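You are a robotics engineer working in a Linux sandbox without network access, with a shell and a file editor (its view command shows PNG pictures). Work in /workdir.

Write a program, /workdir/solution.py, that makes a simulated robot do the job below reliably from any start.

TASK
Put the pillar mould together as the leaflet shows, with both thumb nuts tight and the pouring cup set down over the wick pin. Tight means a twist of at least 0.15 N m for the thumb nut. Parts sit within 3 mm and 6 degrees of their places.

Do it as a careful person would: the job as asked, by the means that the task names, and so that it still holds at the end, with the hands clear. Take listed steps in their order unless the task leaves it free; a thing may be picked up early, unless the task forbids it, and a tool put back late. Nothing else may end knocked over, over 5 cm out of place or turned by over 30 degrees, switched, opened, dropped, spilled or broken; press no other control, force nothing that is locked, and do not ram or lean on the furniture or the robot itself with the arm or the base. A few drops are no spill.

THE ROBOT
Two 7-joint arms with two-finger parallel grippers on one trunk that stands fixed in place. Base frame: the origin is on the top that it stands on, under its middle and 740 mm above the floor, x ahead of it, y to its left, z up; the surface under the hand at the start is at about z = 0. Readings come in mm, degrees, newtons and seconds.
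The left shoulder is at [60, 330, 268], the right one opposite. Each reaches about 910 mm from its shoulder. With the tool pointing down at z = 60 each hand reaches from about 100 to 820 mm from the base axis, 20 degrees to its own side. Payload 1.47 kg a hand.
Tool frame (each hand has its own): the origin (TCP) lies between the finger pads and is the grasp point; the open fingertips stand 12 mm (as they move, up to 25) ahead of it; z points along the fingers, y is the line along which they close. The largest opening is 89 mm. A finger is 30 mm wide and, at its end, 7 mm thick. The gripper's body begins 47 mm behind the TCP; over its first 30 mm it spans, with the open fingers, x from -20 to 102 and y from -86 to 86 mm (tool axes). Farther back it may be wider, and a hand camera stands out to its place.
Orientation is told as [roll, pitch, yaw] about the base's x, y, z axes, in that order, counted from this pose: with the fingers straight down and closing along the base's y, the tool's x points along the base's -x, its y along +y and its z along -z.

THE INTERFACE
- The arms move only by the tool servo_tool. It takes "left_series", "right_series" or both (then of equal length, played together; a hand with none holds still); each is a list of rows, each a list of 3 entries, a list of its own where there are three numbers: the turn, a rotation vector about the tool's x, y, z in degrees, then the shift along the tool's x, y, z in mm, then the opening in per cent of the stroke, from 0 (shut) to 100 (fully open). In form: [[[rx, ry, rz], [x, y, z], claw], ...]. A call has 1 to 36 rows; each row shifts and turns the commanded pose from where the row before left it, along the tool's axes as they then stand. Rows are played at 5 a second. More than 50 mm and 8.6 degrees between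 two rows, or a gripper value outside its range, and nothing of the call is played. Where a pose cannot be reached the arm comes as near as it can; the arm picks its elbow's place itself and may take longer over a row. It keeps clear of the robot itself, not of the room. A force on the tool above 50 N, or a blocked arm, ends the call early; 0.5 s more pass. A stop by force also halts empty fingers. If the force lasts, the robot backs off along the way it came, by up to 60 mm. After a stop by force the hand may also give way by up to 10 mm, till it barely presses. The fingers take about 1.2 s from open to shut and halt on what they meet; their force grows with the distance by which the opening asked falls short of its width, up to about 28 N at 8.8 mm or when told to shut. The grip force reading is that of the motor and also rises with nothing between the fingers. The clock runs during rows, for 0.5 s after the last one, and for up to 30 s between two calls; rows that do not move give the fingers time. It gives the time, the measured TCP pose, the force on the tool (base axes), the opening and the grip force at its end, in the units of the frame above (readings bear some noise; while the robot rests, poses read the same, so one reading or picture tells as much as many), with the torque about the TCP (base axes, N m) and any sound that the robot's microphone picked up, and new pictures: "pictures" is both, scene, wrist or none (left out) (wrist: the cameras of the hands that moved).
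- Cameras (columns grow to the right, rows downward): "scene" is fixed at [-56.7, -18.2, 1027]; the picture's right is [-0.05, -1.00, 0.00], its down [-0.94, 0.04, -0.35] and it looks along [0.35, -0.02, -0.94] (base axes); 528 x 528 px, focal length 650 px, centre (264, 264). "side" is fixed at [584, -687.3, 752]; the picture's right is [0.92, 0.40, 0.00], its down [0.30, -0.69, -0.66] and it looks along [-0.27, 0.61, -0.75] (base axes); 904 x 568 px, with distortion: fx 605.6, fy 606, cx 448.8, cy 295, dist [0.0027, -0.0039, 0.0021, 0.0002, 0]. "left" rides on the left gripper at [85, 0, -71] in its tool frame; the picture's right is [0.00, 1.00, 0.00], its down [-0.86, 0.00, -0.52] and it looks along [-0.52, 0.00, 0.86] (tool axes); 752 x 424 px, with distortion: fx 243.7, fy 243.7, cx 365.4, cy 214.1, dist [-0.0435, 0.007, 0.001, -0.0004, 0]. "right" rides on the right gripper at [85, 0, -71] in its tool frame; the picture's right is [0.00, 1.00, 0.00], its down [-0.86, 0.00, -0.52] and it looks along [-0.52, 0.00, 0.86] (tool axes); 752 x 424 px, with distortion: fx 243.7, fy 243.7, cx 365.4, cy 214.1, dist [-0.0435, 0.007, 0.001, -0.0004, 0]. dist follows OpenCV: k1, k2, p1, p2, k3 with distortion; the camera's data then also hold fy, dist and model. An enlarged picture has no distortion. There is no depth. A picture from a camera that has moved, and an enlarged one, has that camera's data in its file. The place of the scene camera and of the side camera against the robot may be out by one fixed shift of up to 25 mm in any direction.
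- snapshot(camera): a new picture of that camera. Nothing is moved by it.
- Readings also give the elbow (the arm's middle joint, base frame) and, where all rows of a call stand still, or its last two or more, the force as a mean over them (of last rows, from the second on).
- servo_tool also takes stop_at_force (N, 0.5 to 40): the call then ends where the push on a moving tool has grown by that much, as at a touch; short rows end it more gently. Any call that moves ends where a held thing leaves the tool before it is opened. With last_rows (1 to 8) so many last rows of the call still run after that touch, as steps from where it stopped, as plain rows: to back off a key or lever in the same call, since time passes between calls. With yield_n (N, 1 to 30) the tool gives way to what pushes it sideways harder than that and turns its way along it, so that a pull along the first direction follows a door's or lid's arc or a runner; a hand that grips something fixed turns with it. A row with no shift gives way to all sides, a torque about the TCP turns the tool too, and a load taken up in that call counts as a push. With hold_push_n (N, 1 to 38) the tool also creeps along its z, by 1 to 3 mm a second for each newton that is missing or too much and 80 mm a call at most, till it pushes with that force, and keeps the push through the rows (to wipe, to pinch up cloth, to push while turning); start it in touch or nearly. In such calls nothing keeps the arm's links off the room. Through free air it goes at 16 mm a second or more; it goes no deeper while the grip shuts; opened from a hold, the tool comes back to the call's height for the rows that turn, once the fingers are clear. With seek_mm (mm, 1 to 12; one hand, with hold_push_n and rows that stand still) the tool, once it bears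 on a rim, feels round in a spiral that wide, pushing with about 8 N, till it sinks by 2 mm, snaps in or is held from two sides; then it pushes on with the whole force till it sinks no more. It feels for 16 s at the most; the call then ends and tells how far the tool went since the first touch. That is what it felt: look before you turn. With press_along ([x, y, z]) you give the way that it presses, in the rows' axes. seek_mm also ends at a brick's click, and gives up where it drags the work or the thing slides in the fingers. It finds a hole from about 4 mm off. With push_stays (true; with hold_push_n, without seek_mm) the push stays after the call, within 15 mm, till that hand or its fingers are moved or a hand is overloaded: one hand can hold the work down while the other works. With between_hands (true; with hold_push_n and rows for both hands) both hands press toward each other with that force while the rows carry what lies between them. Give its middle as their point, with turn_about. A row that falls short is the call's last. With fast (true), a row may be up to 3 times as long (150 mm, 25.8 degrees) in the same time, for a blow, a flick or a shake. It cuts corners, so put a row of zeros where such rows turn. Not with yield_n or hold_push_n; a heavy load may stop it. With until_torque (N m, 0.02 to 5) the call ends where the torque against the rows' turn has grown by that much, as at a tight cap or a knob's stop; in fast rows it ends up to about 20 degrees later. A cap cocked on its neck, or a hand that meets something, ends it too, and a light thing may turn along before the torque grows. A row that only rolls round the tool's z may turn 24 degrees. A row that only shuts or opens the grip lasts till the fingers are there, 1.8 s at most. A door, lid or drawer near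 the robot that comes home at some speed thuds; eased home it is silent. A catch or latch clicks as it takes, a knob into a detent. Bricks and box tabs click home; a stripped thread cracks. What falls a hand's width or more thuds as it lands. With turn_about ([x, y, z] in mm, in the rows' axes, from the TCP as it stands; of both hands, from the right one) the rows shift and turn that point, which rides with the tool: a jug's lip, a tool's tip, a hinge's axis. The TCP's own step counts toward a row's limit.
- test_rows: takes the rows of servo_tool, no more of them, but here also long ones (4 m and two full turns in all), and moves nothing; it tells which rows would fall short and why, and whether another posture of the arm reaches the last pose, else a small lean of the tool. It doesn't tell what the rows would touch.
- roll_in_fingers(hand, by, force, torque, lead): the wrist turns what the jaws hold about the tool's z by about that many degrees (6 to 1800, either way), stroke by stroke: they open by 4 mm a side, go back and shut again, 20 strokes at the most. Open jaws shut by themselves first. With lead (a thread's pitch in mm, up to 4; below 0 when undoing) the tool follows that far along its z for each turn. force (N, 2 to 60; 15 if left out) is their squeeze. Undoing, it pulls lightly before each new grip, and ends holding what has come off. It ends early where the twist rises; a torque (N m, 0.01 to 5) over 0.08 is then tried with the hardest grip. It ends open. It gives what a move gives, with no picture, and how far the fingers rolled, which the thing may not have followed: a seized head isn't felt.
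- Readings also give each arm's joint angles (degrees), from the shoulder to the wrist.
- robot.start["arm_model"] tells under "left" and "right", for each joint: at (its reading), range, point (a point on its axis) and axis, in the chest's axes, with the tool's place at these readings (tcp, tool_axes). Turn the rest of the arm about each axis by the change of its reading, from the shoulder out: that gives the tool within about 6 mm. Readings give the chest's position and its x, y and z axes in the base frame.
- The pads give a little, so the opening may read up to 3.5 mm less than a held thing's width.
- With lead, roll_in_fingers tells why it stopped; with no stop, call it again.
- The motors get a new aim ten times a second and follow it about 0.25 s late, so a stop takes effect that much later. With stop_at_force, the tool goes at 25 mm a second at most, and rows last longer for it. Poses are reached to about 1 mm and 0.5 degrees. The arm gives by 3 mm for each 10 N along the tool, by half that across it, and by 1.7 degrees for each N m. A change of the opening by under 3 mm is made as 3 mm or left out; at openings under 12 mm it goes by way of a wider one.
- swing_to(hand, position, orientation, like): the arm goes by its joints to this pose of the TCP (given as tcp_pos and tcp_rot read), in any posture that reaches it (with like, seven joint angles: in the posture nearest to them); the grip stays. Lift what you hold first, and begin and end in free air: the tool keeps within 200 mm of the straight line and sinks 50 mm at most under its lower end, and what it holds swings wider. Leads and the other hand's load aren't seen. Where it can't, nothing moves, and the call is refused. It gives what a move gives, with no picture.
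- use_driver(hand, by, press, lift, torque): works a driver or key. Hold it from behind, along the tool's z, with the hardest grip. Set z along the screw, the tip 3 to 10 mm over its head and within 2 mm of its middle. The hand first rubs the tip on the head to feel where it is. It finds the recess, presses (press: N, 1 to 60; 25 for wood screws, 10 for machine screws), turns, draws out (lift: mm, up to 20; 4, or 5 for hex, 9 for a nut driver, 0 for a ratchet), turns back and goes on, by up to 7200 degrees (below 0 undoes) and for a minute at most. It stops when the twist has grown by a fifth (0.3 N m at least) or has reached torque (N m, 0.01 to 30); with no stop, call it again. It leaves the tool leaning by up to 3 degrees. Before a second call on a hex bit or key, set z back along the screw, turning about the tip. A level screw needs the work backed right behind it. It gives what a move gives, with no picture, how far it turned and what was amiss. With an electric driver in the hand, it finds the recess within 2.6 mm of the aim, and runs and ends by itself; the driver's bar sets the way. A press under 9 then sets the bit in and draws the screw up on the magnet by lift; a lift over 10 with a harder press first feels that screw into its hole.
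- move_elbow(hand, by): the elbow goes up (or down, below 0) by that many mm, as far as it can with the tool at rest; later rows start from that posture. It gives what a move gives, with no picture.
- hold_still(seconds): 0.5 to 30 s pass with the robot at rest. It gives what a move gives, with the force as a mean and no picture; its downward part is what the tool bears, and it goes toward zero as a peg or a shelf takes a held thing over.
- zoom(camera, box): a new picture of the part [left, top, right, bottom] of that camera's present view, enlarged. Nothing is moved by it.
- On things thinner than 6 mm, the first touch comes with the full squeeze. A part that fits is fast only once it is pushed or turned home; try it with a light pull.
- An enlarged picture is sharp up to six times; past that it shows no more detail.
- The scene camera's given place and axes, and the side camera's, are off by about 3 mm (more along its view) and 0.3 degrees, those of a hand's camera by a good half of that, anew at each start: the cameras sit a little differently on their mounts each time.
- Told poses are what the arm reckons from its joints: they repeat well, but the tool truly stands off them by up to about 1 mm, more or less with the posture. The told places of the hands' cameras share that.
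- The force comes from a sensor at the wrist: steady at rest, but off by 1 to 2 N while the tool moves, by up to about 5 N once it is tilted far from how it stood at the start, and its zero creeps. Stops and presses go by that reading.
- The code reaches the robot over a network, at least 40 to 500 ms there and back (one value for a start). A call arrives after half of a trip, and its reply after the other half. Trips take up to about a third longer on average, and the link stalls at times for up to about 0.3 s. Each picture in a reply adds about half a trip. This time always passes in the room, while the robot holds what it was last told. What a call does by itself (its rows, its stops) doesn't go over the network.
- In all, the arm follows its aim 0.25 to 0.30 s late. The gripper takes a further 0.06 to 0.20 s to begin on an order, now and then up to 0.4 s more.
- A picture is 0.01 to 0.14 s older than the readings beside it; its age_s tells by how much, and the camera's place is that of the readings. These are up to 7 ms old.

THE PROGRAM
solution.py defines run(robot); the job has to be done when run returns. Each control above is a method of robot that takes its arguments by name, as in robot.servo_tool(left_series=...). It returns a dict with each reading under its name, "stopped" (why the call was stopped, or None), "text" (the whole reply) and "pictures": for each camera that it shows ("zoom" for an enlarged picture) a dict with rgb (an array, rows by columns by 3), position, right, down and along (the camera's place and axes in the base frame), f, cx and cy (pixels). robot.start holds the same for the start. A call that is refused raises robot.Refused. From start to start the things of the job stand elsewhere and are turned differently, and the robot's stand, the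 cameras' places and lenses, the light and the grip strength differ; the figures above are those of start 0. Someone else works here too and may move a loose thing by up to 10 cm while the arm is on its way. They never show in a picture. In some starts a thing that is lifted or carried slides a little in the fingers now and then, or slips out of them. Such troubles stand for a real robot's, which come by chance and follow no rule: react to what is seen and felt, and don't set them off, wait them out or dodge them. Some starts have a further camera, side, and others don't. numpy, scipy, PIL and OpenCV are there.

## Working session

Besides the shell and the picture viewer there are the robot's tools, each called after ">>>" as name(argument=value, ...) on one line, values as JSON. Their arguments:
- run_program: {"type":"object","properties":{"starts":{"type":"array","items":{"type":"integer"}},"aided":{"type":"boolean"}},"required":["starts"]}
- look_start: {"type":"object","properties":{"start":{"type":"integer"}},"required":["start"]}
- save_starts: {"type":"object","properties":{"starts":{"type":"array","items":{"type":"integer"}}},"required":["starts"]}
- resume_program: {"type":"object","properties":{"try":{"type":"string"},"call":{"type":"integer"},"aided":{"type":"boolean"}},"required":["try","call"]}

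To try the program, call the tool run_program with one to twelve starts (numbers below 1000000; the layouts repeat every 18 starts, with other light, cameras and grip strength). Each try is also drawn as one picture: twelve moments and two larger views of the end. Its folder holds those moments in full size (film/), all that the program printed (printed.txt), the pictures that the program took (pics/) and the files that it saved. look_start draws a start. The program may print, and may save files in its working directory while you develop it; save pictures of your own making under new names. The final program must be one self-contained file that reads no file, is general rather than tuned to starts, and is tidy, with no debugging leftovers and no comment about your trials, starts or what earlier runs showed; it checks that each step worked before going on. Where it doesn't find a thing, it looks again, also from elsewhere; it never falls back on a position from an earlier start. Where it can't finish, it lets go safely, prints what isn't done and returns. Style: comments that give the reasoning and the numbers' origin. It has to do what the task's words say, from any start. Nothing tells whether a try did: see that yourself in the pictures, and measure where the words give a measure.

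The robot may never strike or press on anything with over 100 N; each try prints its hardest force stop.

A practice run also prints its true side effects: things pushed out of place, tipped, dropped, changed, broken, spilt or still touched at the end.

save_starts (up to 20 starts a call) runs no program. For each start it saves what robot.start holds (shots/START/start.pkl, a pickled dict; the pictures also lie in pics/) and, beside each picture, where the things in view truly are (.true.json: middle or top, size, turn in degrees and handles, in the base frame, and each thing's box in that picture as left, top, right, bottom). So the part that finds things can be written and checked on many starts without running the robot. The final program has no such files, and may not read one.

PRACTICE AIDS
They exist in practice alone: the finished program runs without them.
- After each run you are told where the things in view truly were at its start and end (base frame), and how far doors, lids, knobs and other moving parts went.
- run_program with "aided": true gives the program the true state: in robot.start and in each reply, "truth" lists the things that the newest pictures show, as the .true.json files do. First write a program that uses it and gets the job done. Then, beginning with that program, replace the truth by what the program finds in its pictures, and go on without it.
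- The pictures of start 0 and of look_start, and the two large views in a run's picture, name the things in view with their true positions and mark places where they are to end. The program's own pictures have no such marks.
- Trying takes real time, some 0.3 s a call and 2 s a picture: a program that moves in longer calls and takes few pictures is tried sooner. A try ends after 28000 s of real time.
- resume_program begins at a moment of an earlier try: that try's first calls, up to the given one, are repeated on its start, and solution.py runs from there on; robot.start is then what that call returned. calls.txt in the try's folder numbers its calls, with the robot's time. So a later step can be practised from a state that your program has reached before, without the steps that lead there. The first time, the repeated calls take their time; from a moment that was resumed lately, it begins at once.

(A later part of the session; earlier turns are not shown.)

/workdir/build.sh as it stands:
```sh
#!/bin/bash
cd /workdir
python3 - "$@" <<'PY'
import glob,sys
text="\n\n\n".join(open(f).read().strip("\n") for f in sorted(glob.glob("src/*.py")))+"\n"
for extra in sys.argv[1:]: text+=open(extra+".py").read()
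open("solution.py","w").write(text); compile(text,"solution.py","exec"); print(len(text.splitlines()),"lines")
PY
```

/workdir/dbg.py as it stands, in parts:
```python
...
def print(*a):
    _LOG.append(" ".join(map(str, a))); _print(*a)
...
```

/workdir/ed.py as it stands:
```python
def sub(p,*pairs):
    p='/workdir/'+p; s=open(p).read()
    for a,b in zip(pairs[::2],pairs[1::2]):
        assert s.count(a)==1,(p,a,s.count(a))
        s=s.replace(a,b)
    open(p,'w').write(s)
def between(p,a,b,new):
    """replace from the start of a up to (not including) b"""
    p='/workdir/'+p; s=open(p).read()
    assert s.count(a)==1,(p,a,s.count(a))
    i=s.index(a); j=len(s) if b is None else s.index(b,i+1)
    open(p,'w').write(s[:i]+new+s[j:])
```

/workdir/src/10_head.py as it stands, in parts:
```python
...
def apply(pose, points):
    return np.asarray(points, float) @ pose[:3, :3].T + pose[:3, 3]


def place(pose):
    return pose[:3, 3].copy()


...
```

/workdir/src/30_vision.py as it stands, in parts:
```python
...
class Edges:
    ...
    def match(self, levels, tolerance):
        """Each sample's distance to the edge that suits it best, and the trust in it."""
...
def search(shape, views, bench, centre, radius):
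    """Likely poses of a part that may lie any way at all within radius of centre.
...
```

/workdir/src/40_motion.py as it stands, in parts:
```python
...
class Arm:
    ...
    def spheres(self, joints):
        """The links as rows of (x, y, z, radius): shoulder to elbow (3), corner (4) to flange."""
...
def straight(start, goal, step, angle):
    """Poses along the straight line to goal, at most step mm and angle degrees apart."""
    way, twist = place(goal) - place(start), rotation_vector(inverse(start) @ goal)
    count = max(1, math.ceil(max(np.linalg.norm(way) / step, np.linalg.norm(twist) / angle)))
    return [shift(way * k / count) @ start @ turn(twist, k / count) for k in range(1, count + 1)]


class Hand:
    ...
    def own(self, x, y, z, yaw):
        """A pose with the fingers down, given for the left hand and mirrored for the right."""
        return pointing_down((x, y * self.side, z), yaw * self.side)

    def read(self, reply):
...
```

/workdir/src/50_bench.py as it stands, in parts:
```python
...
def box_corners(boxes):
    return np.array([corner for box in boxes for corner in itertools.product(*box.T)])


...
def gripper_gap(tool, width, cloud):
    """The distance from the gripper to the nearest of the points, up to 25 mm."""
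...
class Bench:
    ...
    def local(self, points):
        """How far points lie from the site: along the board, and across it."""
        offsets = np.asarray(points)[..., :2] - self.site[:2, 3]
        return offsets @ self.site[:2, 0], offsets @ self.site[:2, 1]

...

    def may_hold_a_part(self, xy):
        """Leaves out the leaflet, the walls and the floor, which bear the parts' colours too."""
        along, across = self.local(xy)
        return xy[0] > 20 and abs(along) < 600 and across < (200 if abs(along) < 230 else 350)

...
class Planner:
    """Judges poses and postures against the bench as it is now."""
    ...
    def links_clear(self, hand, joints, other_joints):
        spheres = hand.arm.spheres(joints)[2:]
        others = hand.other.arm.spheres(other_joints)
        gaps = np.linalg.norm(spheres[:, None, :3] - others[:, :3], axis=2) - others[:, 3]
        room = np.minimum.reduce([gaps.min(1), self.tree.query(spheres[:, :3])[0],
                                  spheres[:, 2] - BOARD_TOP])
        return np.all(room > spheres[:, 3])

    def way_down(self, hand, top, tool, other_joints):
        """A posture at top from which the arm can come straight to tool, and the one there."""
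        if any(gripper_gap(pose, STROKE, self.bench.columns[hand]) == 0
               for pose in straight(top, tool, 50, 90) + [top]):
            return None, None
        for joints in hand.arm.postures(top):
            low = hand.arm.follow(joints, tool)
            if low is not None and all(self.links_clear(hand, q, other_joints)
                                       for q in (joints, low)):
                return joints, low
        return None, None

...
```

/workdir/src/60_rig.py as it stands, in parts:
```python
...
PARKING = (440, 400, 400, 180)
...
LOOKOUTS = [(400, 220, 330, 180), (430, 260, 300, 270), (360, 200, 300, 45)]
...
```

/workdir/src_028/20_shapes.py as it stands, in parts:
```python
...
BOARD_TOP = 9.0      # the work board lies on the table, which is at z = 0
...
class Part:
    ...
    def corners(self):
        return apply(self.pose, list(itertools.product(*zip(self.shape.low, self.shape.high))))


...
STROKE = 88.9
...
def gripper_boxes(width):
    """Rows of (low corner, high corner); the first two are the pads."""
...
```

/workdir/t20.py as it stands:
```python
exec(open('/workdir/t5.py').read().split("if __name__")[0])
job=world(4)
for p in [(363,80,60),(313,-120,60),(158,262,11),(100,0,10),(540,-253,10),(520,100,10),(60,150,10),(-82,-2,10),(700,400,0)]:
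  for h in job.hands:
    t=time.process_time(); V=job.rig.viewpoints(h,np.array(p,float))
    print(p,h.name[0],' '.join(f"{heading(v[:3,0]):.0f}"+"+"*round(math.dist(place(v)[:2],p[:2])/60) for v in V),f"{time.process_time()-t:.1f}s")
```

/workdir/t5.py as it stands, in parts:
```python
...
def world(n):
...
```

```bash
cd /workdir && cat > e.py <<'EOF'
from ed import *
sub('src/50_bench.py','''    def may_hold_a_part(self, xy):
''','''    def before_walls(self, points):
        """How far points lie from the walls and the shelf, as pictures of the room place them."""
        if self.site is None:
            return np.full(len(points), math.inf)
        along, across = self.local(points)
        return np.minimum(650 - abs(along), 390 - across)

    def may_hold_a_part(self, xy):
''','''        room = np.minimum.reduce([gaps.min(1), self.tree.query(spheres[:, :3])[0],
                                  spheres[:, 2] - BOARD_TOP])
''','''        room = np.minimum.reduce([gaps.min(1), self.tree.query(spheres[:, :3])[0],
                                  spheres[:, 2] - BOARD_TOP, self.bench.before_walls(spheres[:, :3])])
''','''        if any(gripper_gap(pose, STROKE, self.bench.columns[hand]) == 0
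               for pose in straight(top, tool, 50, 90) + [top]):
            return None, None
''','''        corners = apply(tool, box_corners(gripper_boxes(STROKE)))
        # The cameras do not show what is behind the robot, so no gripper goes there.
        if (corners[:, 0].min() < -20 or self.bench.before_walls(corners).min() < 15
                or any(gripper_gap(pose, STROKE, self.bench.columns[hand]) == 0
                       for pose in straight(top, tool, 50, 90) + [top])):
            return None, None
''')
EOF
python3 e.py && ./build.sh && python3 t20.py | tail -8 && cat > t21.py <<'EOF'
exec(open('/workdir/t5.py').read().split("if __name__")[0])
for n in range(18):
    job=world(n); P=Planner(job.bench); bad=[]
    for h in job.hands:
        for L in [PARKING,*LOOKOUTS]:
            t=h.own(*L); j,_=P.way_down(h,t,t,h.other.parked)
            if j is None: bad.append((h.name,L))
    print(n,place(job.bench.site)[:2],bad,end='; ')
EOF
python3 t21.py; python3 t5.py 0 1 4 10 15 2>&1 | cut -c1-170 | grep -i "fail\|stage\|start\|NO"
```

```text
2559 lines
(520, 100, 10) r -140 -160 180 160 140 120 100 80 60 40 20 -0 -20 -40 -60 -80 -100 -120 0.1s
(520, 100, 10) l 160++ 180 -160 -140 -120 -100 -80 -60 -40 -20 -0 20 40 60 80 100 120 140 0.1s
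(60, 150, 10) r 20++ -0+ -20+ -40+ -60++ 0.1s
(60, 150, 10) l -40++ -20++ -0++ 20++ 0.2s
(-82, -2, 10) r  0.0s
(-82, -2, 10) l  0.0s
(700, 400, 0) r  0.0s
(700, 400, 0) l -160++ 120++ 140+ 160+ 180+ 0.1s
0 [363. -70.] []; 1 [363.  30.] []; 2 [313.  80.] []; 3 [363.  80.] []; 4 [363.  80.] []; 5 [363.  80.] []; 6 [ 363. -120.] []; 7 [363. -70.] []; 8 [313.  30.] []; 9 [363.  30.] []; 10 [363.  30.] []; 11 [313.  30.] []; 12 [363.  80.] []; 13 [ 363. -120.] []; 14 [313.  80.] []; 15 [313.  80.] []; 16 [313. -20.] []; 17 [313. -70.] []; start 0 [363. -70.   9.]
start 1 [363.  30.   9.]
   stage mould half mid [224. 248.  49.] yaw 103.00 tilt 0.00 axis [0. 0. 1.]: w22 c0.0 r at [228. 231.  78.] lean 0 x103 -> r at [280.  15.  78.] lean 0 x180 tilt 0 cpu 
   stage thumb nut mid [ 540.   -253.     10.79] yaw 96.00 tilt 55.00 axis [0.81 0.09 0.57]: w25.4 c2.1 r at [ 546. -252.   35.] lean 10 x6 -> r at [ 443. -151.   38.] le
start 4 [363.  80.   9.]
   stage mould half mid [159. 262.  11.] yaw 56.00 tilt 90.00 axis [ 0.83 -0.56  0.  ]: w50 c4.3 r at [191. 240.  27.] lean 45 x146 -> r at [263.  21.  87.] lean 45 x90 t
start 10 [363.  30.   9.]
   stage mould half mid [234.  50.  20.] yaw 162.00 tilt 90.00 axis [0.31 0.95 0.  ]: w50 c4.3 l at [246.  87.  36.] lean 45 x-108 -> l at [495. 387.  87.] lean 45 x45 ti
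start 15 [313.  80.   9.]
   stage mould half mid [149.  13.  11.] yaw -15.00 tilt 90.00 axis [-0.26 -0.97  0.  ]: w56 c3.0 r at [154.  32.  33.] lean 0 x75 -> r at [199.  19.  42.] lean 0 x135 ti
   stage mould half mid [213.   5.  20.] yaw 45.00 tilt 90.00 axis [ 0.71 -0.71  0.  ]: w56 c3.6 r at [207.  11.  39.] lean 30 x-45 -> r at [414. -85.  40.] lean 60 x-0 t
```

```bash
cd /workdir && cp -r src src_032 && ./build.sh dbg shv
```

```text
2680 lines
```

>>> run_program(starts=[40,51], aided=true)

```text
start 40: the program ran to its end; ended at 1453 s after 675 calls; force stops 0; side effects: none; picture: runs/033_start40/film.png
truly, at the start (base frame, mm): wick pin middle [413.0, 230.0, 75.0], turned -90.0 degrees; mould half middle [239.0, -8.0, 49.0], turned 100.0 degrees; mould half middle [159.0, 262.0, 11.0], turned 56.0 degrees; clamp collar middle [298.0, -140.0, 21.0], turned -90.0 degrees; top plate middle [403.0, -140.0, 21.0], turned -90.0 degrees; pouring cup middle [401.0, 361.0, 25.0], turned 139.0 degrees; thumb nut middle [452.0, 187.0, 16.0], turned 151.0 degrees; thumb nut middle [460.0, -192.0, 16.0], turned -136.0 degrees; mould base middle [363.0, 80.0, 70.0], turned -90.0 degrees; grey work board middle [373.0, 80.0, 17.0], turned -90.0 degrees; pillar mould leaflet middle [646.0, 83.0, 133.0], turned -92.0 degrees
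truly, at the end (base frame, mm): wick pin middle [363.0, 80.0, 75.0], turned -110.0 degrees; mould half middle [375.0, 79.0, 67.0], turned -90.0 degrees; mould half middle [352.0, 80.0, 67.0], turned 90.0 degrees; clamp collar middle [363.0, 80.0, 71.0], turned -90.0 degrees; top plate middle [363.0, 80.0, 111.0], turned -90.0 degrees; pouring cup middle [363.0, 80.0, 124.0], turned 111.0 degrees; thumb nut middle [363.0, 24.0, 122.0], turned -172.0 degrees; thumb nut middle [363.0, 136.0, 122.0], turned 17.0 degrees
SHOVE mould half (158.34,262.02,11.34) yaw 55.66 tilt 89.97 [  0. -55.  -0.]
SHOVE top plate (403.47,-139.80,20.75) yaw 90.38 tilt 0.08 [14. 53.  0.]
SHOVE thumb nut (451.67,187.82,15.66) yaw 60.00 tilt 0.01 [ 28. -47.  -0.]
SHOVE pouring cup (400.62,361.55,23.85) yaw -0.00 tilt 0.08 [-39. -39.  -0.]
The mould is put together, both nuts are tight and the cup is on.
cpu 184 pictures 169 calls 675

start 51: the program ran to its end; ended at 1508 s after 671 calls; force stops 0; side effects: none; picture: runs/033_start51/film.png
truly, at the start (base frame, mm): wick pin middle [363.0, 230.0, 75.0], turned -90.0 degrees; mould half middle [182.0, -72.0, 49.0], turned -128.0 degrees; mould half middle [149.0, 13.0, 17.0], turned -15.0 degrees; clamp collar middle [248.0, -140.0, 21.0], turned -90.0 degrees; top plate middle [353.0, -140.0, 21.0], turned -90.0 degrees; pouring cup middle [425.0, 397.0, 25.0], turned 158.0 degrees; thumb nut middle [436.0, -7.0, 16.0], turned 72.0 degrees; thumb nut middle [467.0, -246.0, 16.0], turned -60.0 degrees; pillar mould leaflet middle [590.0, 80.0, 133.0], turned -90.0 degrees; mould base middle [313.0, 80.0, 70.0], turned -90.0 degrees; grey work board middle [323.0, 80.0, 17.0], turned -90.0 degrees
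truly, at the end (base frame, mm): wick pin middle [313.0, 80.0, 75.0], turned -120.0 degrees; mould half middle [324.0, 80.0, 67.0], turned -90.0 degrees; mould half middle [302.0, 80.0, 67.0], turned 90.0 degrees; clamp collar middle [313.0, 80.0, 71.0], turned -90.0 degrees; top plate middle [314.0, 80.0, 111.0], turned 90.0 degrees; pouring cup middle [313.0, 81.0, 124.0], turned 71.0 degrees; thumb nut middle [313.0, 24.0, 122.0], turned 49.0 degrees; thumb nut middle [313.0, 136.0, 122.0], turned 5.0 degrees
SHOVE mould half (148.92,12.10,16.32) yaw -15.21 tilt 89.66 [14. 53.  0.]
SHOVE top plate (353.18,-139.23,20.94) yaw 90.09 tilt 0.09 [53. 14.  0.]
SHOVE thumb nut (467.53,-245.07,15.65) yaw 0.07 tilt 0.18 [-53. -14.  -0.]
SHOVE pouring cup (426.39,397.34,24.51) yaw 20.00 tilt 0.18 [-14. -53.  -0.]
The mould is put together, both nuts are tight and the cup is on.
cpu 170 pictures 169 calls 671
```

```bash
cd /workdir
./build.sh dbg; cat > chk.py <<'EOF'
"""python3 chk.py RUN : setbacks and timing per start from the logs"""
import sys,glob,re
for r in sys.argv[1:]:
  for d in sorted(glob.glob(f'runs/{int(r):03d}_start*'),key=lambda d:int(d.split('start')[1])):
    L=open(d+'/log.txt').read().split('\n')
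    print(d[5:],'refused',sum('REFUSED' in l for l in L),'doubts',sum('NOTED examine<doubt' in l for l in L),'staging',sum('STAGING' in l for l in L),'STOP',[l.split('STOP')[1][:40] for l in L if 'STOP' in l and 'rose to' not in l and 'strokes' not in l][:4])
EOF
```

```text
2667 lines
```

>>> run_program(starts=[113,114,115,116,117,118,119,120,121,122,123,124])

```text
start 113: the program ran to its end; ended at 938 s after 435 calls; force stops 0; side effects: none; picture: runs/034_start113/film.png
truly, at the start (base frame, mm): wick pin middle [413.0, 230.0, 75.0], turned -90.0 degrees; mould half middle [250.0, 39.0, 49.0], turned 99.0 degrees; mould half middle [240.0, 387.0, 49.0], turned -125.0 degrees; clamp collar middle [298.0, -140.0, 21.0], turned -90.0 degrees; top plate middle [403.0, -140.0, 21.0], turned -90.0 degrees; pouring cup middle [514.0, 359.0, 25.0], turned 116.0 degrees; thumb nut middle [442.0, 161.0, 16.0], turned -58.0 degrees; thumb nut middle [433.0, -249.0, 16.0], turned -17.0 degrees; pillar mould leaflet middle [650.0, 77.0, 133.0], turned -90.0 degrees; mould base middle [363.0, 80.0, 70.0], turned -90.0 degrees; grey work board middle [373.0, 80.0, 17.0], turned -90.0 degrees
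truly, at the end (base frame, mm): wick pin middle [362.0, 80.0, 75.0], turned -89.0 degrees; mould half middle [351.0, 80.0, 67.0], turned 90.0 degrees; mould half middle [373.0, 80.0, 67.0], turned -90.0 degrees; clamp collar middle [362.0, 80.0, 71.0], turned -90.0 degrees; top plate middle [363.0, 81.0, 111.0], turned -90.0 degrees; pouring cup middle [362.0, 80.0, 124.0], turned 86.0 degrees; thumb nut middle [362.0, 136.0, 122.0], turned -131.0 degrees; thumb nut middle [362.0, 24.0, 122.0], turned -10.0 degrees
The mould is put together, both nuts are tight and the cup is on.
cpu 48 pictures 107 calls 435

start 114: the program ran to its end; ended at 919 s after 449 calls; force stops 0; side effects: none; picture: runs/034_start114/film.png
truly, at the start (base frame, mm): wick pin middle [413.0, 30.0, 75.0], turned -90.0 degrees; mould half middle [261.0, -64.0, 49.0], turned 117.0 degrees; mould half middle [251.0, 164.0, 49.0], turned 131.0 degrees; clamp collar middle [298.0, -340.0, 21.0], turned -90.0 degrees; top plate middle [403.0, -340.0, 21.0], turned -90.0 degrees; pouring cup middle [506.0, 161.0, 25.0], turned -80.0 degrees; thumb nut middle [488.0, -47.0, 16.0], turned 89.0 degrees; thumb nut middle [483.0, -410.0, 16.0], turned -117.0 degrees; mould base middle [363.0, -120.0, 70.0], turned -90.0 degrees; grey work board middle [373.0, -120.0, 17.0], turned -90.0 degrees; pillar mould leaflet middle [650.0, -112.0, 133.0], turned -91.0 degrees
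truly, at the end (base frame, mm): wick pin middle [363.0, -120.0, 75.0], turned -90.0 degrees; mould half middle [352.0, -120.0, 67.0], turned 90.0 degrees; mould half middle [374.0, -120.0, 67.0], turned -90.0 degrees; clamp collar middle [363.0, -120.0, 71.0], turned 90.0 degrees; top plate middle [363.0, -120.0, 111.0], turned -90.0 degrees; pouring cup middle [363.0, -120.0, 124.0], turned -110.0 degrees; thumb nut middle [363.0, -64.0, 122.0], turned 105.0 degrees; thumb nut middle [363.0, -176.0, 122.0], turned -106.0 degrees
Setback while trying to fit the top plate: the top plate has slipped out of the fingers.
The mould is put together, both nuts are tight and the cup is on.
cpu 42 pictures 118 calls 449

start 115: the program ran to its end; ended at 1109 s after 550 calls; force stops 0; side effects: none; picture: runs/034_start115/film.png
truly, at the start (base frame, mm): wick pin middle [413.0, 80.0, 75.0], turned -90.0 degrees; mould half middle [221.0, -116.0, 49.0], turned -45.0 degrees; mould half middle [230.0, 19.0, 49.0], turned -17.0 degrees; clamp collar middle [298.0, -290.0, 21.0], turned -90.0 degrees; top plate middle [403.0, -290.0, 21.0], turned -90.0 degrees; pouring cup middle [368.0, 150.0, 25.0], turned -46.0 degrees; thumb nut middle [506.0, -34.0, 16.0], turned 52.0 degrees; thumb nut middle [410.0, -403.0, 16.0], turned 47.0 degrees; mould base middle [363.0, -70.0, 70.0], turned -90.0 degrees; grey work board middle [373.0, -70.0, 17.0], turned -90.0 degrees; pillar mould leaflet middle [640.0, -70.0, 133.0], turned -90.0 degrees
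truly, at the end (base frame, mm): wick pin middle [363.0, -70.0, 75.0], turned -151.0 degrees; mould half middle [352.0, -71.0, 67.0], turned 90.0 degrees; mould half middle [374.0, -71.0, 67.0], turned -90.0 degrees; clamp collar middle [363.0, -71.0, 71.0], turned -90.0 degrees; top plate middle [363.0, -70.0, 111.0], turned 90.0 degrees; pouring cup middle [364.0, -70.0, 124.0], turned 73.0 degrees; thumb nut middle [363.0, -126.0, 122.0], turned -89.0 degrees; thumb nut middle [363.0, -14.0, 122.0], turned -22.0 degrees
Setback while trying to fit the first thumb nut: the fingers did not close on the thumb nut.
Setback while trying to fit the pouring cup: the pouring cup has slipped out of the fingers.
The mould is put together, both nuts are tight and the cup is on.
cpu 68 pictures 142 calls 550

start 116: the program ran to its end; ended at 907 s after 462 calls; force stops 0; side effects: none; picture: runs/034_start116/film.png
truly, at the start (base frame, mm): wick pin middle [363.0, 180.0, 75.0], turned -90.0 degrees; mould half middle [201.0, -57.0, 49.0], turned -4.0 degrees; mould half middle [195.0, 63.0, 49.0], turned 33.0 degrees; clamp collar middle [248.0, -190.0, 21.0], turned -90.0 degrees; top plate middle [353.0, -190.0, 21.0], turned -90.0 degrees; pouring cup middle [288.0, 286.0, 25.0], turned 157.0 degrees; thumb nut middle [434.0, 56.0, 16.0], turned -137.0 degrees; thumb nut middle [449.0, -307.0, 16.0], turned -21.0 degrees; pillar mould leaflet middle [590.0, 30.0, 133.0], turned -90.0 degrees; mould base middle [313.0, 30.0, 70.0], turned -90.0 degrees; grey work board middle [323.0, 30.0, 17.0], turned -90.0 degrees
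truly, at the end (base frame, mm): wick pin middle [313.0, 30.0, 75.0], turned -120.0 degrees; mould half middle [324.0, 30.0, 67.0], turned -90.0 degrees; mould half middle [302.0, 30.0, 67.0], turned 90.0 degrees; clamp collar middle [313.0, 30.0, 71.0], turned -90.0 degrees; top plate middle [313.0, 30.0, 111.0], turned 90.0 degrees; pouring cup middle [313.0, 30.0, 124.0], turned -105.0 degrees; thumb nut middle [313.0, -26.0, 122.0], turned 168.0 degrees; thumb nut middle [313.0, 86.0, 122.0], turned 14.0 degrees
The mould is put together, both nuts are tight and the cup is on.
cpu 51 pictures 117 calls 462

start 117: the program ran to its end; ended at 962 s after 469 calls; force stops 0; side effects: none; picture: runs/034_start117/film.png
truly, at the start (base frame, mm): wick pin middle [413.0, 180.0, 75.0], turned -90.0 degrees; mould half middle [257.0, 357.0, 49.0], turned 119.0 degrees; mould half middle [261.0, 266.0, 49.0], turned 99.0 degrees; clamp collar middle [298.0, -190.0, 21.0], turned -90.0 degrees; top plate middle [403.0, -190.0, 21.0], turned -90.0 degrees; pouring cup middle [460.0, 294.0, 25.0], turned -77.0 degrees; thumb nut middle [465.0, -61.0, 16.0], turned -84.0 degrees; thumb nut middle [465.0, -259.0, 16.0], turned 106.0 degrees; mould base middle [363.0, 30.0, 70.0], turned -90.0 degrees; grey work board middle [373.0, 30.0, 17.0], turned -90.0 degrees; pillar mould leaflet middle [646.0, 40.0, 133.0], turned -90.0 degrees
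truly, at the end (base frame, mm): wick pin middle [363.0, 30.0, 75.0], turned -120.0 degrees; mould half middle [375.0, 30.0, 67.0], turned -90.0 degrees; mould half middle [351.0, 30.0, 67.0], turned 90.0 degrees; clamp collar middle [363.0, 30.0, 71.0], turned -90.0 degrees; top plate middle [363.0, 30.0, 111.0], turned -90.0 degrees; pouring cup middle [363.0, 30.0, 124.0], turned 73.0 degrees; thumb nut middle [363.0, 86.0, 122.0], turned -44.0 degrees; thumb nut middle [363.0, -26.0, 122.0], turned 116.0 degrees
The mould is put together, both nuts are tight and the cup is on.
cpu 54 pictures 116 calls 468

start 118: the program ran to its end; ended at 942 s after 459 calls; force stops 0; side effects: none; picture: runs/034_start118/film.png
truly, at the start (base frame, mm): wick pin middle [413.0, 180.0, 75.0], turned -90.0 degrees; mould half middle [234.0, 50.0, 20.0], turned 162.0 degrees; mould half middle [232.0, 174.0, 49.0], turned 127.0 degrees; clamp collar middle [298.0, -190.0, 21.0], turned -90.0 degrees; top plate middle [403.0, -190.0, 21.0], turned -90.0 degrees; pouring cup middle [382.0, 303.0, 25.0], turned -100.0 degrees; thumb nut middle [467.0, 35.0, 16.0], turned -167.0 degrees; thumb nut middle [351.0, -295.0, 16.0], turned -62.0 degrees; mould base middle [363.0, 30.0, 70.0], turned -90.0 degrees; grey work board middle [373.0, 30.0, 17.0], turned -90.0 degrees; pillar mould leaflet middle [650.0, 51.0, 133.0], turned -90.0 degrees
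truly, at the end (base frame, mm): wick pin middle [363.0, 30.0, 75.0], turned -120.0 degrees; mould half middle [374.0, 29.0, 67.0], turned -90.0 degrees; mould half middle [351.0, 30.0, 67.0], turned 90.0 degrees; clamp collar middle [363.0, 30.0, 71.0], turned -90.0 degrees; top plate middle [363.0, 30.0, 111.0], turned -90.0 degrees; pouring cup middle [363.0, 30.0, 124.0], turned 109.0 degrees; thumb nut middle [362.0, -26.0, 122.0], turned 172.0 degrees; thumb nut middle [363.0, 86.0, 122.0], turned -19.0 degrees
Setback while trying to fit the second mould half: the mould half has slipped out of the fingers.
The mould is put together, both nuts are tight and the cup is on.
cpu 43 pictures 121 calls 459

start 119: the program ran to its end; ended at 1020 s after 493 calls; force stops 0; side effects: none; picture: runs/034_start119/film.png
truly, at the start (base frame, mm): wick pin middle [363.0, 180.0, 75.0], turned -90.0 degrees; mould half middle [193.0, 333.0, 49.0], turned -169.0 degrees; mould half middle [204.0, 236.0, 49.0], turned 120.0 degrees; clamp collar middle [248.0, -190.0, 21.0], turned -90.0 degrees; top plate middle [353.0, -190.0, 21.0], turned -90.0 degrees; pouring cup middle [436.0, 338.0, 25.0], turned 70.0 degrees; thumb nut middle [405.0, -110.0, 16.0], turned 71.0 degrees; thumb nut middle [410.0, -196.0, 16.0], turned 103.0 degrees; pillar mould leaflet middle [596.0, 6.0, 133.0], turned -89.0 degrees; mould base middle [313.0, 30.0, 70.0], turned -90.0 degrees; grey work board middle [323.0, 30.0, 17.0], turned -90.0 degrees
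truly, at the end (base frame, mm): wick pin middle [313.0, 30.0, 75.0], turned -120.0 degrees; mould half middle [324.0, 29.0, 67.0], turned -90.0 degrees; mould half middle [302.0, 30.0, 67.0], turned 90.0 degrees; clamp collar middle [313.0, 29.0, 71.0], turned -90.0 degrees; top plate middle [314.0, 30.0, 111.0], turned -90.0 degrees; pouring cup middle [313.0, 31.0, 124.0], turned -135.0 degrees; thumb nut middle [313.0, -26.0, 122.0], turned 169.0 degrees; thumb nut middle [313.0, 86.0, 122.0], turned -4.0 degrees
The mould is put together, both nuts are tight and the cup is on.
cpu 56 pictures 119 calls 493

start 120: the program ran to its end; ended at 924 s after 422 calls; force stops 0; side effects: none; picture: runs/034_start120/film.png
truly, at the start (base frame, mm): wick pin middle [413.0, 230.0, 75.0], turned -90.0 degrees; mould half middle [270.0, 27.0, 49.0], turned 123.0 degrees; mould half middle [253.0, 205.0, 49.0], turned 62.0 degrees; clamp collar middle [298.0, -140.0, 21.0], turned -90.0 degrees; top plate middle [403.0, -140.0, 21.0], turned -90.0 degrees; pouring cup middle [478.0, 404.0, 25.0], turned 75.0 degrees; thumb nut middle [461.0, 31.0, 16.0], turned -3.0 degrees; thumb nut middle [331.0, -247.0, 16.0], turned 114.0 degrees; pillar mould leaflet middle [640.0, 80.0, 133.0], turned -90.0 degrees; mould base middle [363.0, 80.0, 70.0], turned -90.0 degrees; grey work board middle [373.0, 80.0, 17.0], turned -90.0 degrees
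truly, at the end (base frame, mm): wick pin middle [362.0, 81.0, 75.0], turned -119.0 degrees; mould half middle [373.0, 81.0, 67.0], turned -89.0 degrees; mould half middle [350.0, 81.0, 67.0], turned 91.0 degrees; clamp collar middle [362.0, 81.0, 71.0], turned -89.0 degrees; top plate middle [362.0, 81.0, 111.0], turned 91.0 degrees; pouring cup middle [362.0, 81.0, 124.0], turned 106.0 degrees; thumb nut middle [363.0, 25.0, 122.0], turned -20.0 degrees; thumb nut middle [360.0, 137.0, 122.0], turned -118.0 degrees
The mould is put together, both nuts are tight and the cup is on.
cpu 38 pictures 107 calls 422

start 121: the program ran to its end; ended at 967 s after 465 calls; force stops 0; side effects: none; picture: runs/034_start121/film.png
truly, at the start (base frame, mm): wick pin middle [413.0, 30.0, 75.0], turned -90.0 degrees; mould half middle [250.0, 44.0, 49.0], turned -134.0 degrees; mould half middle [261.0, -30.0, 49.0], turned 138.0 degrees; clamp collar middle [298.0, -340.0, 21.0], turned -90.0 degrees; top plate middle [403.0, -340.0, 21.0], turned -90.0 degrees; pouring cup middle [356.0, 197.0, 25.0], turned -131.0 degrees; thumb nut middle [514.0, -170.0, 16.0], turned -23.0 degrees; thumb nut middle [531.0, -376.0, 16.0], turned 132.0 degrees; pillar mould leaflet middle [640.0, -120.0, 133.0], turned -90.0 degrees; mould base middle [363.0, -120.0, 70.0], turned -90.0 degrees; grey work board middle [373.0, -120.0, 17.0], turned -90.0 degrees
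truly, at the end (base frame, mm): wick pin middle [363.0, -120.0, 75.0], turned -90.0 degrees; mould half middle [374.0, -120.0, 67.0], turned -91.0 degrees; mould half middle [351.0, -120.0, 67.0], turned 90.0 degrees; clamp collar middle [363.0, -120.0, 71.0], turned 90.0 degrees; top plate middle [363.0, -120.0, 111.0], turned -90.0 degrees; pouring cup middle [363.0, -120.0, 124.0], turned -11.0 degrees; thumb nut middle [362.0, -176.0, 122.0], turned 136.0 degrees; thumb nut middle [363.0, -64.0, 122.0], turned -130.0 degrees
The mould is put together, both nuts are tight and the cup is on.
cpu 67 pictures 121 calls 465

start 122: the program ran to its end; ended at 990 s after 485 calls; force stops 0; side effects: none; picture: runs/034_start122/film.png
truly, at the start (base frame, mm): wick pin middle [363.0, 230.0, 75.0], turned -90.0 degrees; mould half middle [185.0, 273.0, 49.0], turned -46.0 degrees; mould half middle [167.0, 145.0, 49.0], turned -90.0 degrees; clamp collar middle [248.0, -140.0, 21.0], turned -90.0 degrees; top plate middle [353.0, -140.0, 21.0], turned -90.0 degrees; pouring cup middle [374.0, 393.0, 25.0], turned -141.0 degrees; thumb nut middle [412.0, 14.0, 16.0], turned -101.0 degrees; thumb nut middle [434.0, -247.0, 16.0], turned -142.0 degrees; pillar mould leaflet middle [595.0, 103.0, 133.0], turned -89.0 degrees; mould base middle [313.0, 80.0, 70.0], turned -90.0 degrees; grey work board middle [323.0, 80.0, 17.0], turned -90.0 degrees
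truly, at the end (base frame, mm): wick pin middle [313.0, 80.0, 75.0], turned -120.0 degrees; mould half middle [324.0, 80.0, 67.0], turned -90.0 degrees; mould half middle [301.0, 81.0, 67.0], turned 90.0 degrees; clamp collar middle [312.0, 80.0, 71.0], turned -90.0 degrees; top plate middle [313.0, 81.0, 111.0], turned -90.0 degrees; pouring cup middle [313.0, 81.0, 124.0], turned -171.0 degrees; thumb nut middle [313.0, 136.0, 122.0], turned 134.0 degrees; thumb nut middle [313.0, 24.0, 122.0], turned -104.0 degrees
The mould is put together, both nuts are tight and the cup is on.
cpu 64 pictures 122 calls 485

start 123: the program ran to its end; ended at 1120 s after 539 calls; force stops 0; side effects: none; picture: runs/034_start123/film.png
truly, at the start (base frame, mm): wick pin middle [363.0, 230.0, 75.0], turned -90.0 degrees; mould half middle [182.0, -72.0, 49.0], turned -128.0 degrees; mould half middle [149.0, 13.0, 17.0], turned -15.0 degrees; clamp collar middle [248.0, -140.0, 21.0], turned -90.0 degrees; top plate middle [353.0, -140.0, 21.0], turned -90.0 degrees; pouring cup middle [425.0, 397.0, 25.0], turned 158.0 degrees; thumb nut middle [436.0, -7.0, 16.0], turned 72.0 degrees; thumb nut middle [467.0, -246.0, 16.0], turned -60.0 degrees; mould base middle [313.0, 80.0, 70.0], turned -90.0 degrees; pillar mould leaflet middle [590.0, 80.0, 133.0], turned -90.0 degrees; grey work board middle [323.0, 80.0, 17.0], turned -90.0 degrees
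truly, at the end (base frame, mm): wick pin middle [313.0, 80.0, 75.0], turned -120.0 degrees; mould half middle [324.0, 80.0, 67.0], turned -90.0 degrees; mould half middle [301.0, 80.0, 67.0], turned 90.0 degrees; clamp collar middle [313.0, 80.0, 71.0], turned -90.0 degrees; top plate middle [313.0, 80.0, 111.0], turned 90.0 degrees; pouring cup middle [312.0, 81.0, 124.0], turned 39.0 degrees; thumb nut middle [313.0, 24.0, 122.0], turned 51.0 degrees; thumb nut middle [313.0, 136.0, 122.0], turned 1.0 degrees
Setback while trying to fit the second mould half: the right arm finds no way to a pose.
The mould is put together, both nuts are tight and the cup is on.
cpu 61 pictures 135 calls 536

start 124: the program ran to its end; ended at 974 s after 415 calls; force stops 0; side effects: none; picture: runs/034_start124/film.png
truly, at the start (base frame, mm): wick pin middle [363.0, 130.0, 75.0], turned -90.0 degrees; mould half middle [205.0, 46.0, 49.0], turned 154.0 degrees; mould half middle [186.0, 189.0, 49.0], turned -45.0 degrees; clamp collar middle [248.0, -240.0, 21.0], turned -90.0 degrees; top plate middle [353.0, -240.0, 21.0], turned -90.0 degrees; pouring cup middle [410.0, 225.0, 25.0], turned -105.0 degrees; thumb nut middle [447.0, -15.0, 16.0], turned 105.0 degrees; thumb nut middle [471.0, -273.0, 16.0], turned 17.0 degrees; pillar mould leaflet middle [601.0, -59.0, 133.0], turned -90.0 degrees; mould base middle [313.0, -20.0, 70.0], turned -90.0 degrees; grey work board middle [323.0, -20.0, 17.0], turned -90.0 degrees
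truly, at the end (base frame, mm): wick pin middle [313.0, -20.0, 75.0], turned -121.0 degrees; mould half middle [325.0, -20.0, 67.0], turned -90.0 degrees; mould half middle [302.0, -20.0, 67.0], turned 90.0 degrees; clamp collar middle [313.0, -20.0, 71.0], turned -90.0 degrees; top plate middle [313.0, -19.0, 111.0], turned 90.0 degrees; pouring cup middle [313.0, -20.0, 124.0], turned -45.0 degrees; thumb nut middle [313.0, -76.0, 122.0], turned 50.0 degrees; thumb nut middle [313.0, 36.0, 122.0], turned -66.0 degrees
The mould is put together, both nuts are tight and the cup is on.
cpu 37 pictures 105 calls 415
```

View /workdir/runs/034_start120/film.png

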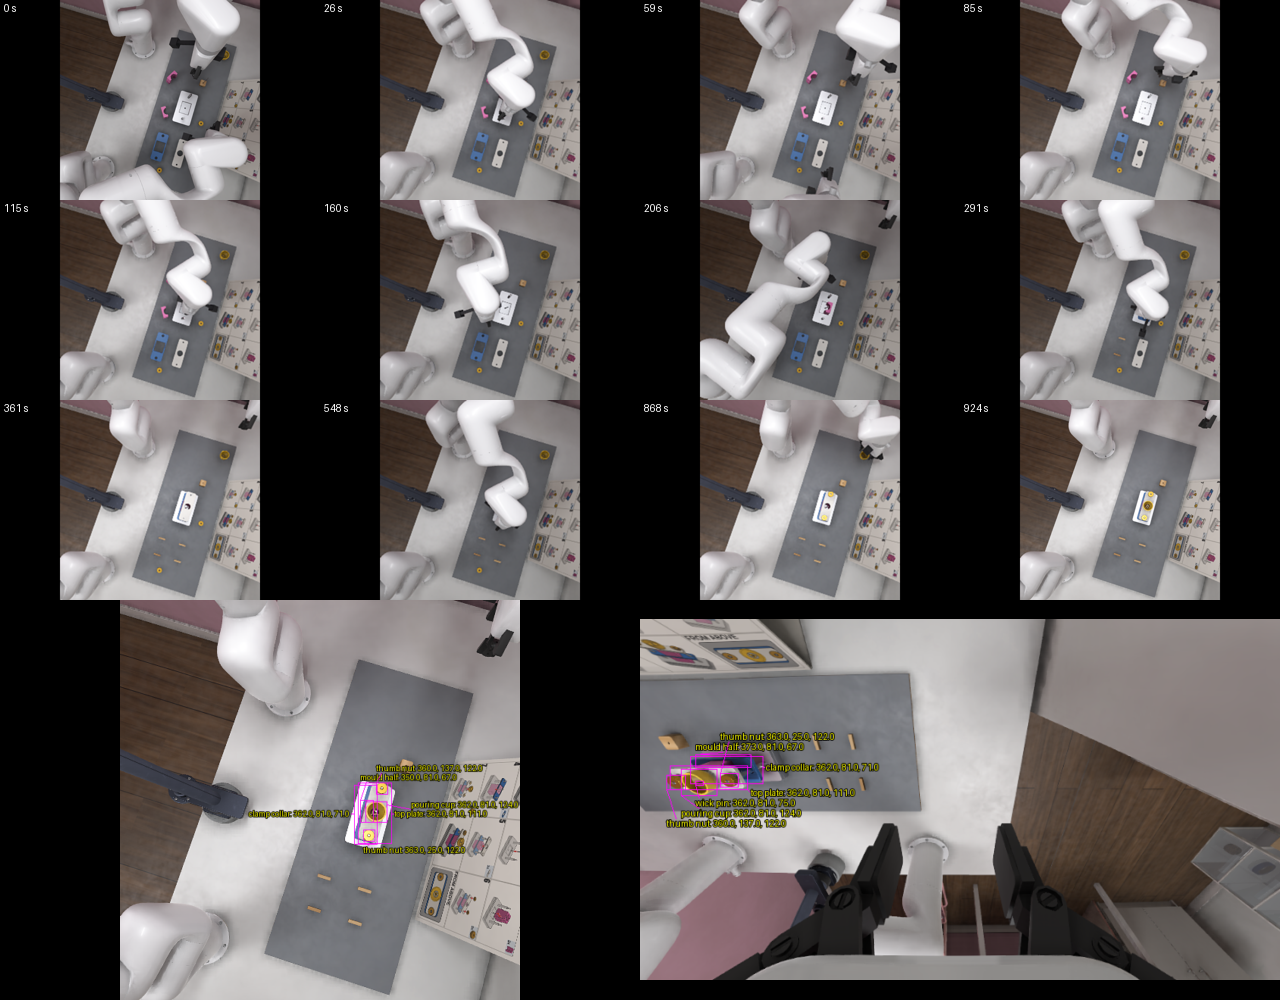

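```bash
cd /workdir && python3 chk.py 34; ./L 34_120 "tighten|calibrate mould" 215 | grep -v "move<\|set_opening\|feel<"; ls runs/034_start120 runs/034_start120/film
```

```text
034_start113 refused 0 doubts 0 staging 1 STOP []
034_start114 refused 0 doubts 0 staging 0 STOP ['  the held thing left the tool; the comm']
034_start115 refused 0 doubts 1 staging 3 STOP ['  the held thing left the tool; the comm']
034_start116 refused 0 doubts 1 staging 0 STOP []
034_start117 refused 1 doubts 1 staging 2 STOP []
034_start118 refused 0 doubts 0 staging 2 STOP ['  the held thing left the tool; the comm']
034_start119 refused 0 doubts 1 staging 2 STOP []
034_start120 refused 0 doubts 0 staging 0 STOP []
034_start121 refused 0 doubts 2 staging 0 STOP []
034_start122 refused 0 doubts 2 staging 2 STOP []
034_start123 refused 3 doubts 1 staging 4 STOP []
034_start124 refused 0 doubts 0 staging 0 STOP []
   fit67 sight_base<tighten mould base (363.98,79.64,69.50) yaw -89.90 tilt 0.05 share 0.90 moved (0.0,-0.1,-0.0) (0.0,-0.0,0.0)
#285 t482 roll<tighten L (363.0,24.0,143.9) (-0.1,-0.5,-20.2) F(0.2,-0.5,0.2) Tz0.0 w38.4 by=1800 torq=0.21 lead=1.0 ['fingers rolled: 1100.0', 'strokes: 7']
   fit68 sight_base<tighten mould base (363.66,79.78,69.50) yaw -89.84 tilt 0.05 share 0.90 moved (-0.3,0.1,0.0) (-0.0,0.0,0.1)
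#290 t548 roll<tighten L (363.4,23.8,141.6) (0.1,0.0,-20.7) F(0.1,0.0,-0.1) Tz0.0 w38.4 by=1800 torq=0.21 lead=1.0 ['fingers rolled: 900.0', 'strokes: 6']
   fit69 sight_base<tighten mould base (363.60,79.72,69.50) yaw -89.83 tilt 0.05 share 0.88 moved (-0.1,-0.1,0.0) (-0.0,-0.0,0.0)
#295 t586 roll<tighten L (364.0,23.2,142.6) (0.0,-0.2,128.0) F(-0.2,0.0,0.5) Tz0.01 w39.1 by=1800 torq=0.21 lead=1.0 STOP the twist at the wrist rose to the torque asked for ['fingers rolled: 183.0', 'strokes: 4']
   fit71 inspect<tighten thumb nut (363.88,23.35,122.50) yaw -89.95 tilt 1.06 share 0.91 moved (-0.2,-0.3,0.5) (-0.1,1.1,-0.0)
   fit80 sight_base<tighten mould base (364.03,79.83,69.50) yaw -90.15 tilt 0.06 share 0.91 moved (-0.0,-0.0,0.0) (0.0,-0.0,0.0)
#343 t712 roll<tighten L (361.3,137.1,145.9) (0.7,0.7,-51.0) F(0.0,-0.2,-0.6) Tz0.01 w38.4 by=1800 torq=0.21 lead=1.0 ['fingers rolled: 1130.0', 'strokes: 7']
   fit81 sight_base<tighten mould base (363.11,80.61,69.50) yaw -89.13 tilt 0.06 share 0.88 moved (-0.9,0.8,0.0) (-0.0,-0.0,1.0)
#348 t780 roll<tighten L (360.6,137.8,144.4) (-0.1,0.1,-51.2) F(0.3,-0.4,-0.4) Tz0.0 w38.4 by=1800 torq=0.21 lead=1.0 ['fingers rolled: 900.0', 'strokes: 6']
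   fit82 sight_base<tighten mould base (362.58,81.12,69.50) yaw -88.65 tilt 0.06 share 0.91 moved (-0.5,0.5,0.0) (-0.0,-0.0,0.5)
#353 t818 roll<tighten L (360.8,137.0,144.3) (-0.1,0.4,91.1) F(0.3,-0.4,-0.7) Tz0.01 w38.4 by=1800 torq=0.21 lead=1.0 STOP the twist at the wrist rose to the torque asked for ['fingers rolled: 140.0', 'strokes: 4']
   fit84 inspect<tighten thumb nut (361.10,136.69,122.37) yaw -88.72 tilt 0.43 share 0.89 moved (-0.2,-0.2,0.4) (-0.3,0.3,-0.0)
   fit85 sight_base<tighten mould base (362.37,80.83,69.50) yaw -88.68 tilt 0.06 share 0.86 moved (-0.2,-0.1,-0.0) (0.0,-0.0,0.0)
#365 t843 roll<tighten L (363.6,24.9,144.3) (-0.1,0.2,171.1) F(0.2,-0.6,-0.5) Tz0.0 w38.9 by=1800 torq=0.21 lead=1.0 STOP the twist at the wrist rose to the torque asked for ['fingers rolled: 2.0', 'strokes: 2']
   fit87 inspect<tighten thumb nut (364.60,24.92,123.28) yaw -88.73 tilt 1.49 share 0.89 moved (0.9,-0.2,1.3) (-1.2,-0.8,0.0)
runs/034_start120:
calls.txt
film
film.png
fits.pkl
log.txt
pics
printed.txt
solution.py

runs/034_start120/film:
00_0s.png
01_26s.png
02_59s.png
03_85s.png
04_115s.png
05_160s.png
06_206s.png
07_291s.png
08_361s.png
09_548s.png
10_868s.png
11_924s.png
```

```bash
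cd /workdir && cat > t22.py <<'EOF'
import sys,glob,re,numpy as np
rows=[]
for r in sys.argv[1:]:
  for d in sorted(glob.glob(f'runs/{int(r):03d}_start*')):
    prev=None; base=None; pend=None
    for l in open(d+'/log.txt'):
        m=re.search(r'sight_base\S* mould base \(([^)]*)\) yaw (\S+)',l)
        if m:
            b=np.array(eval(m[1]))[:2]; y=np.radians(float(m[2])); 
            if pend and 'tighten' in l:
                s=pend['s']; nut=b+56*s*np.array([np.cos(y),np.sin(y)]); pend['after']=nut; rows.append(pend)
            pend=None; base=(b,y)
        m=re.match(r'#\d+ t\d+ (\S+) ([LR]) \(([^)]*)\) \(([^)]*)\)',l)
        if m:
            p=np.array(eval(m[3])); rot=np.array(eval(m[4]))
            if m[1].startswith('roll'):
                b,y=base; ax=56*np.array([np.cos(y),np.sin(y)]); s=1 if np.linalg.norm(b+ax-p[:2])<30 else -1
                pend=dict(d=d[5:],h=m[2],s=s,nut=b+s*ax,start=prev[0],end=p,r0=prev[1],r1=rot,n=re.search(r"rolled: ([\d.]+)",l)[1])
            prev=(p,rot)
f=lambda v:'(%5.1f,%5.1f)'%tuple(v[:2])
W=[np.linalg.norm(r['after']-r['nut']) for r in rows]
print(len(rows),'walk per call: median %.2f p90 %.2f max %.2f'%(np.median(W),np.percentile(W,90),max(W)))
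for i in np.argsort(W)[::-1][:14]:
    r=rows[i]; print(r['d'],r['h'],r['n'],'tool-nut before',f(r['start'][:2]-r['nut']),'tool drift',f(r['end']-r['start']),'walk',f(r['after']-r['nut']),'rot',r['r0'],r['r1'])
A=np.array([r['start'][:2]-r['nut'] for r in rows]); D=np.array([(r['end']-r['start'])[:2] for r in rows]); Wk=np.array([r['after']-r['nut'] for r in rows])
print('corr walk~offset',np.corrcoef(A.ravel(),Wk.ravel())[0,1],'walk~drift',np.corrcoef(D.ravel(),Wk.ravel())[0,1],'mean walk',Wk.mean(0))
EOF
python3 t22.py 24 34
```

```text
96 walk per call: median 0.31 p90 0.81 max 3.19
024_start102 L 1130.0 tool-nut before ( -0.1, -0.2) tool drift ( -3.2,  1.1) walk ( -2.9,  1.2) rot [-1.000e-01  1.000e-01  1.797e+02] [  0.7   0.9 -50.8]
034_start120 L 1130.0 tool-nut before ( -0.2, -0.1) tool drift ( -2.7,  1.4) walk ( -1.9,  0.8) rot [  0.    0.3 179.9] [  0.7   0.7 -51. ]
024_start102 L 900.0 tool-nut before (  0.2, -0.0) tool drift ( -1.3, -0.5) walk ( -1.9,  0.7) rot [  0.    0.  -50.9] [  0.3   0.4 -50.9]
034_start123 R 890.0 tool-nut before ( -0.1, -0.4) tool drift (  0.1, -0.2) walk (  0.2, -1.3) rot [ 0.1  0.2 80.7] [ 0.2 -0.5 90.6]
034_start121 R 1040.0 tool-nut before ( -0.2, -0.4) tool drift ( -0.1, -0.1) walk (  0.3, -1.2) rot [ 1.000e-01 -1.000e-01  1.499e+02] [ 0.5 -0.7  8.8]
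034_start120 L 900.0 tool-nut before (  0.4,  0.1) tool drift ( -2.1,  1.1) walk ( -1.0,  0.5) rot [ -0.1   0.  -51. ] [ -0.1   0.1 -51.2]
024_start105 R 890.0 tool-nut before ( -0.1, -0.1) tool drift (  0.5, -0.5) walk (  0.2, -1.1) rot [ 0.1  0.1 79.8] [ 0.9  0.  89.9]
034_start122 L 1020.0 tool-nut before (  0.3, -0.2) tool drift ( -1.0, -0.1) walk ( -0.8,  0.7) rot [ 0.   0.1 59.9] [  0.7   0.2 -60.6]
034_start121 R 910.0 tool-nut before ( -0.6,  0.1) tool drift (  0.6, -0.8) walk (  0.1, -0.9) rot [-0.2 -0.2 69.4] [ 0.1 -0.1 58.7]
034_start124 R 1150.0 tool-nut before ( -0.2, -0.4) tool drift (  0.5,  0.7) walk (  0.3,  0.8) rot [ -0.1   0.1 -30.1] [ 0.5 -0.2 79.6]
034_start119 R 1150.0 tool-nut before (  0.1, -0.3) tool drift ( -0.2,  0.9) walk (  0.1,  0.8) rot [ -0.1  -0.1 -30. ] [ 0.3  0.5 80. ]
034_start115 R 1030.0 tool-nut before ( -0.1, -0.4) tool drift (  0.1,  0.9) walk (  0.1,  0.8) rot [-1.0e-01 -2.0e-01 -1.5e+02] [ 0.2 -0.6 79.3]
024_start103 R 1210.0 tool-nut before (  0.3, -0.2) tool drift (  0.0, -1.1) walk (  0.1, -0.8) rot [  0.    0.  -30.1] [ 1.2 -0.3 19.2]
034_start113 L 1100.0 tool-nut before (  0.6, -0.6) tool drift ( -1.2,  0.5) walk ( -0.7,  0.3) rot [-1.000e-01  1.000e-01  1.496e+02] [  0.7   0.1 -50.8]
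corr walk~offset -0.029109314955072792 walk~drift 0.645323354134713 mean walk [-0.08949154 -0.03248041]
```

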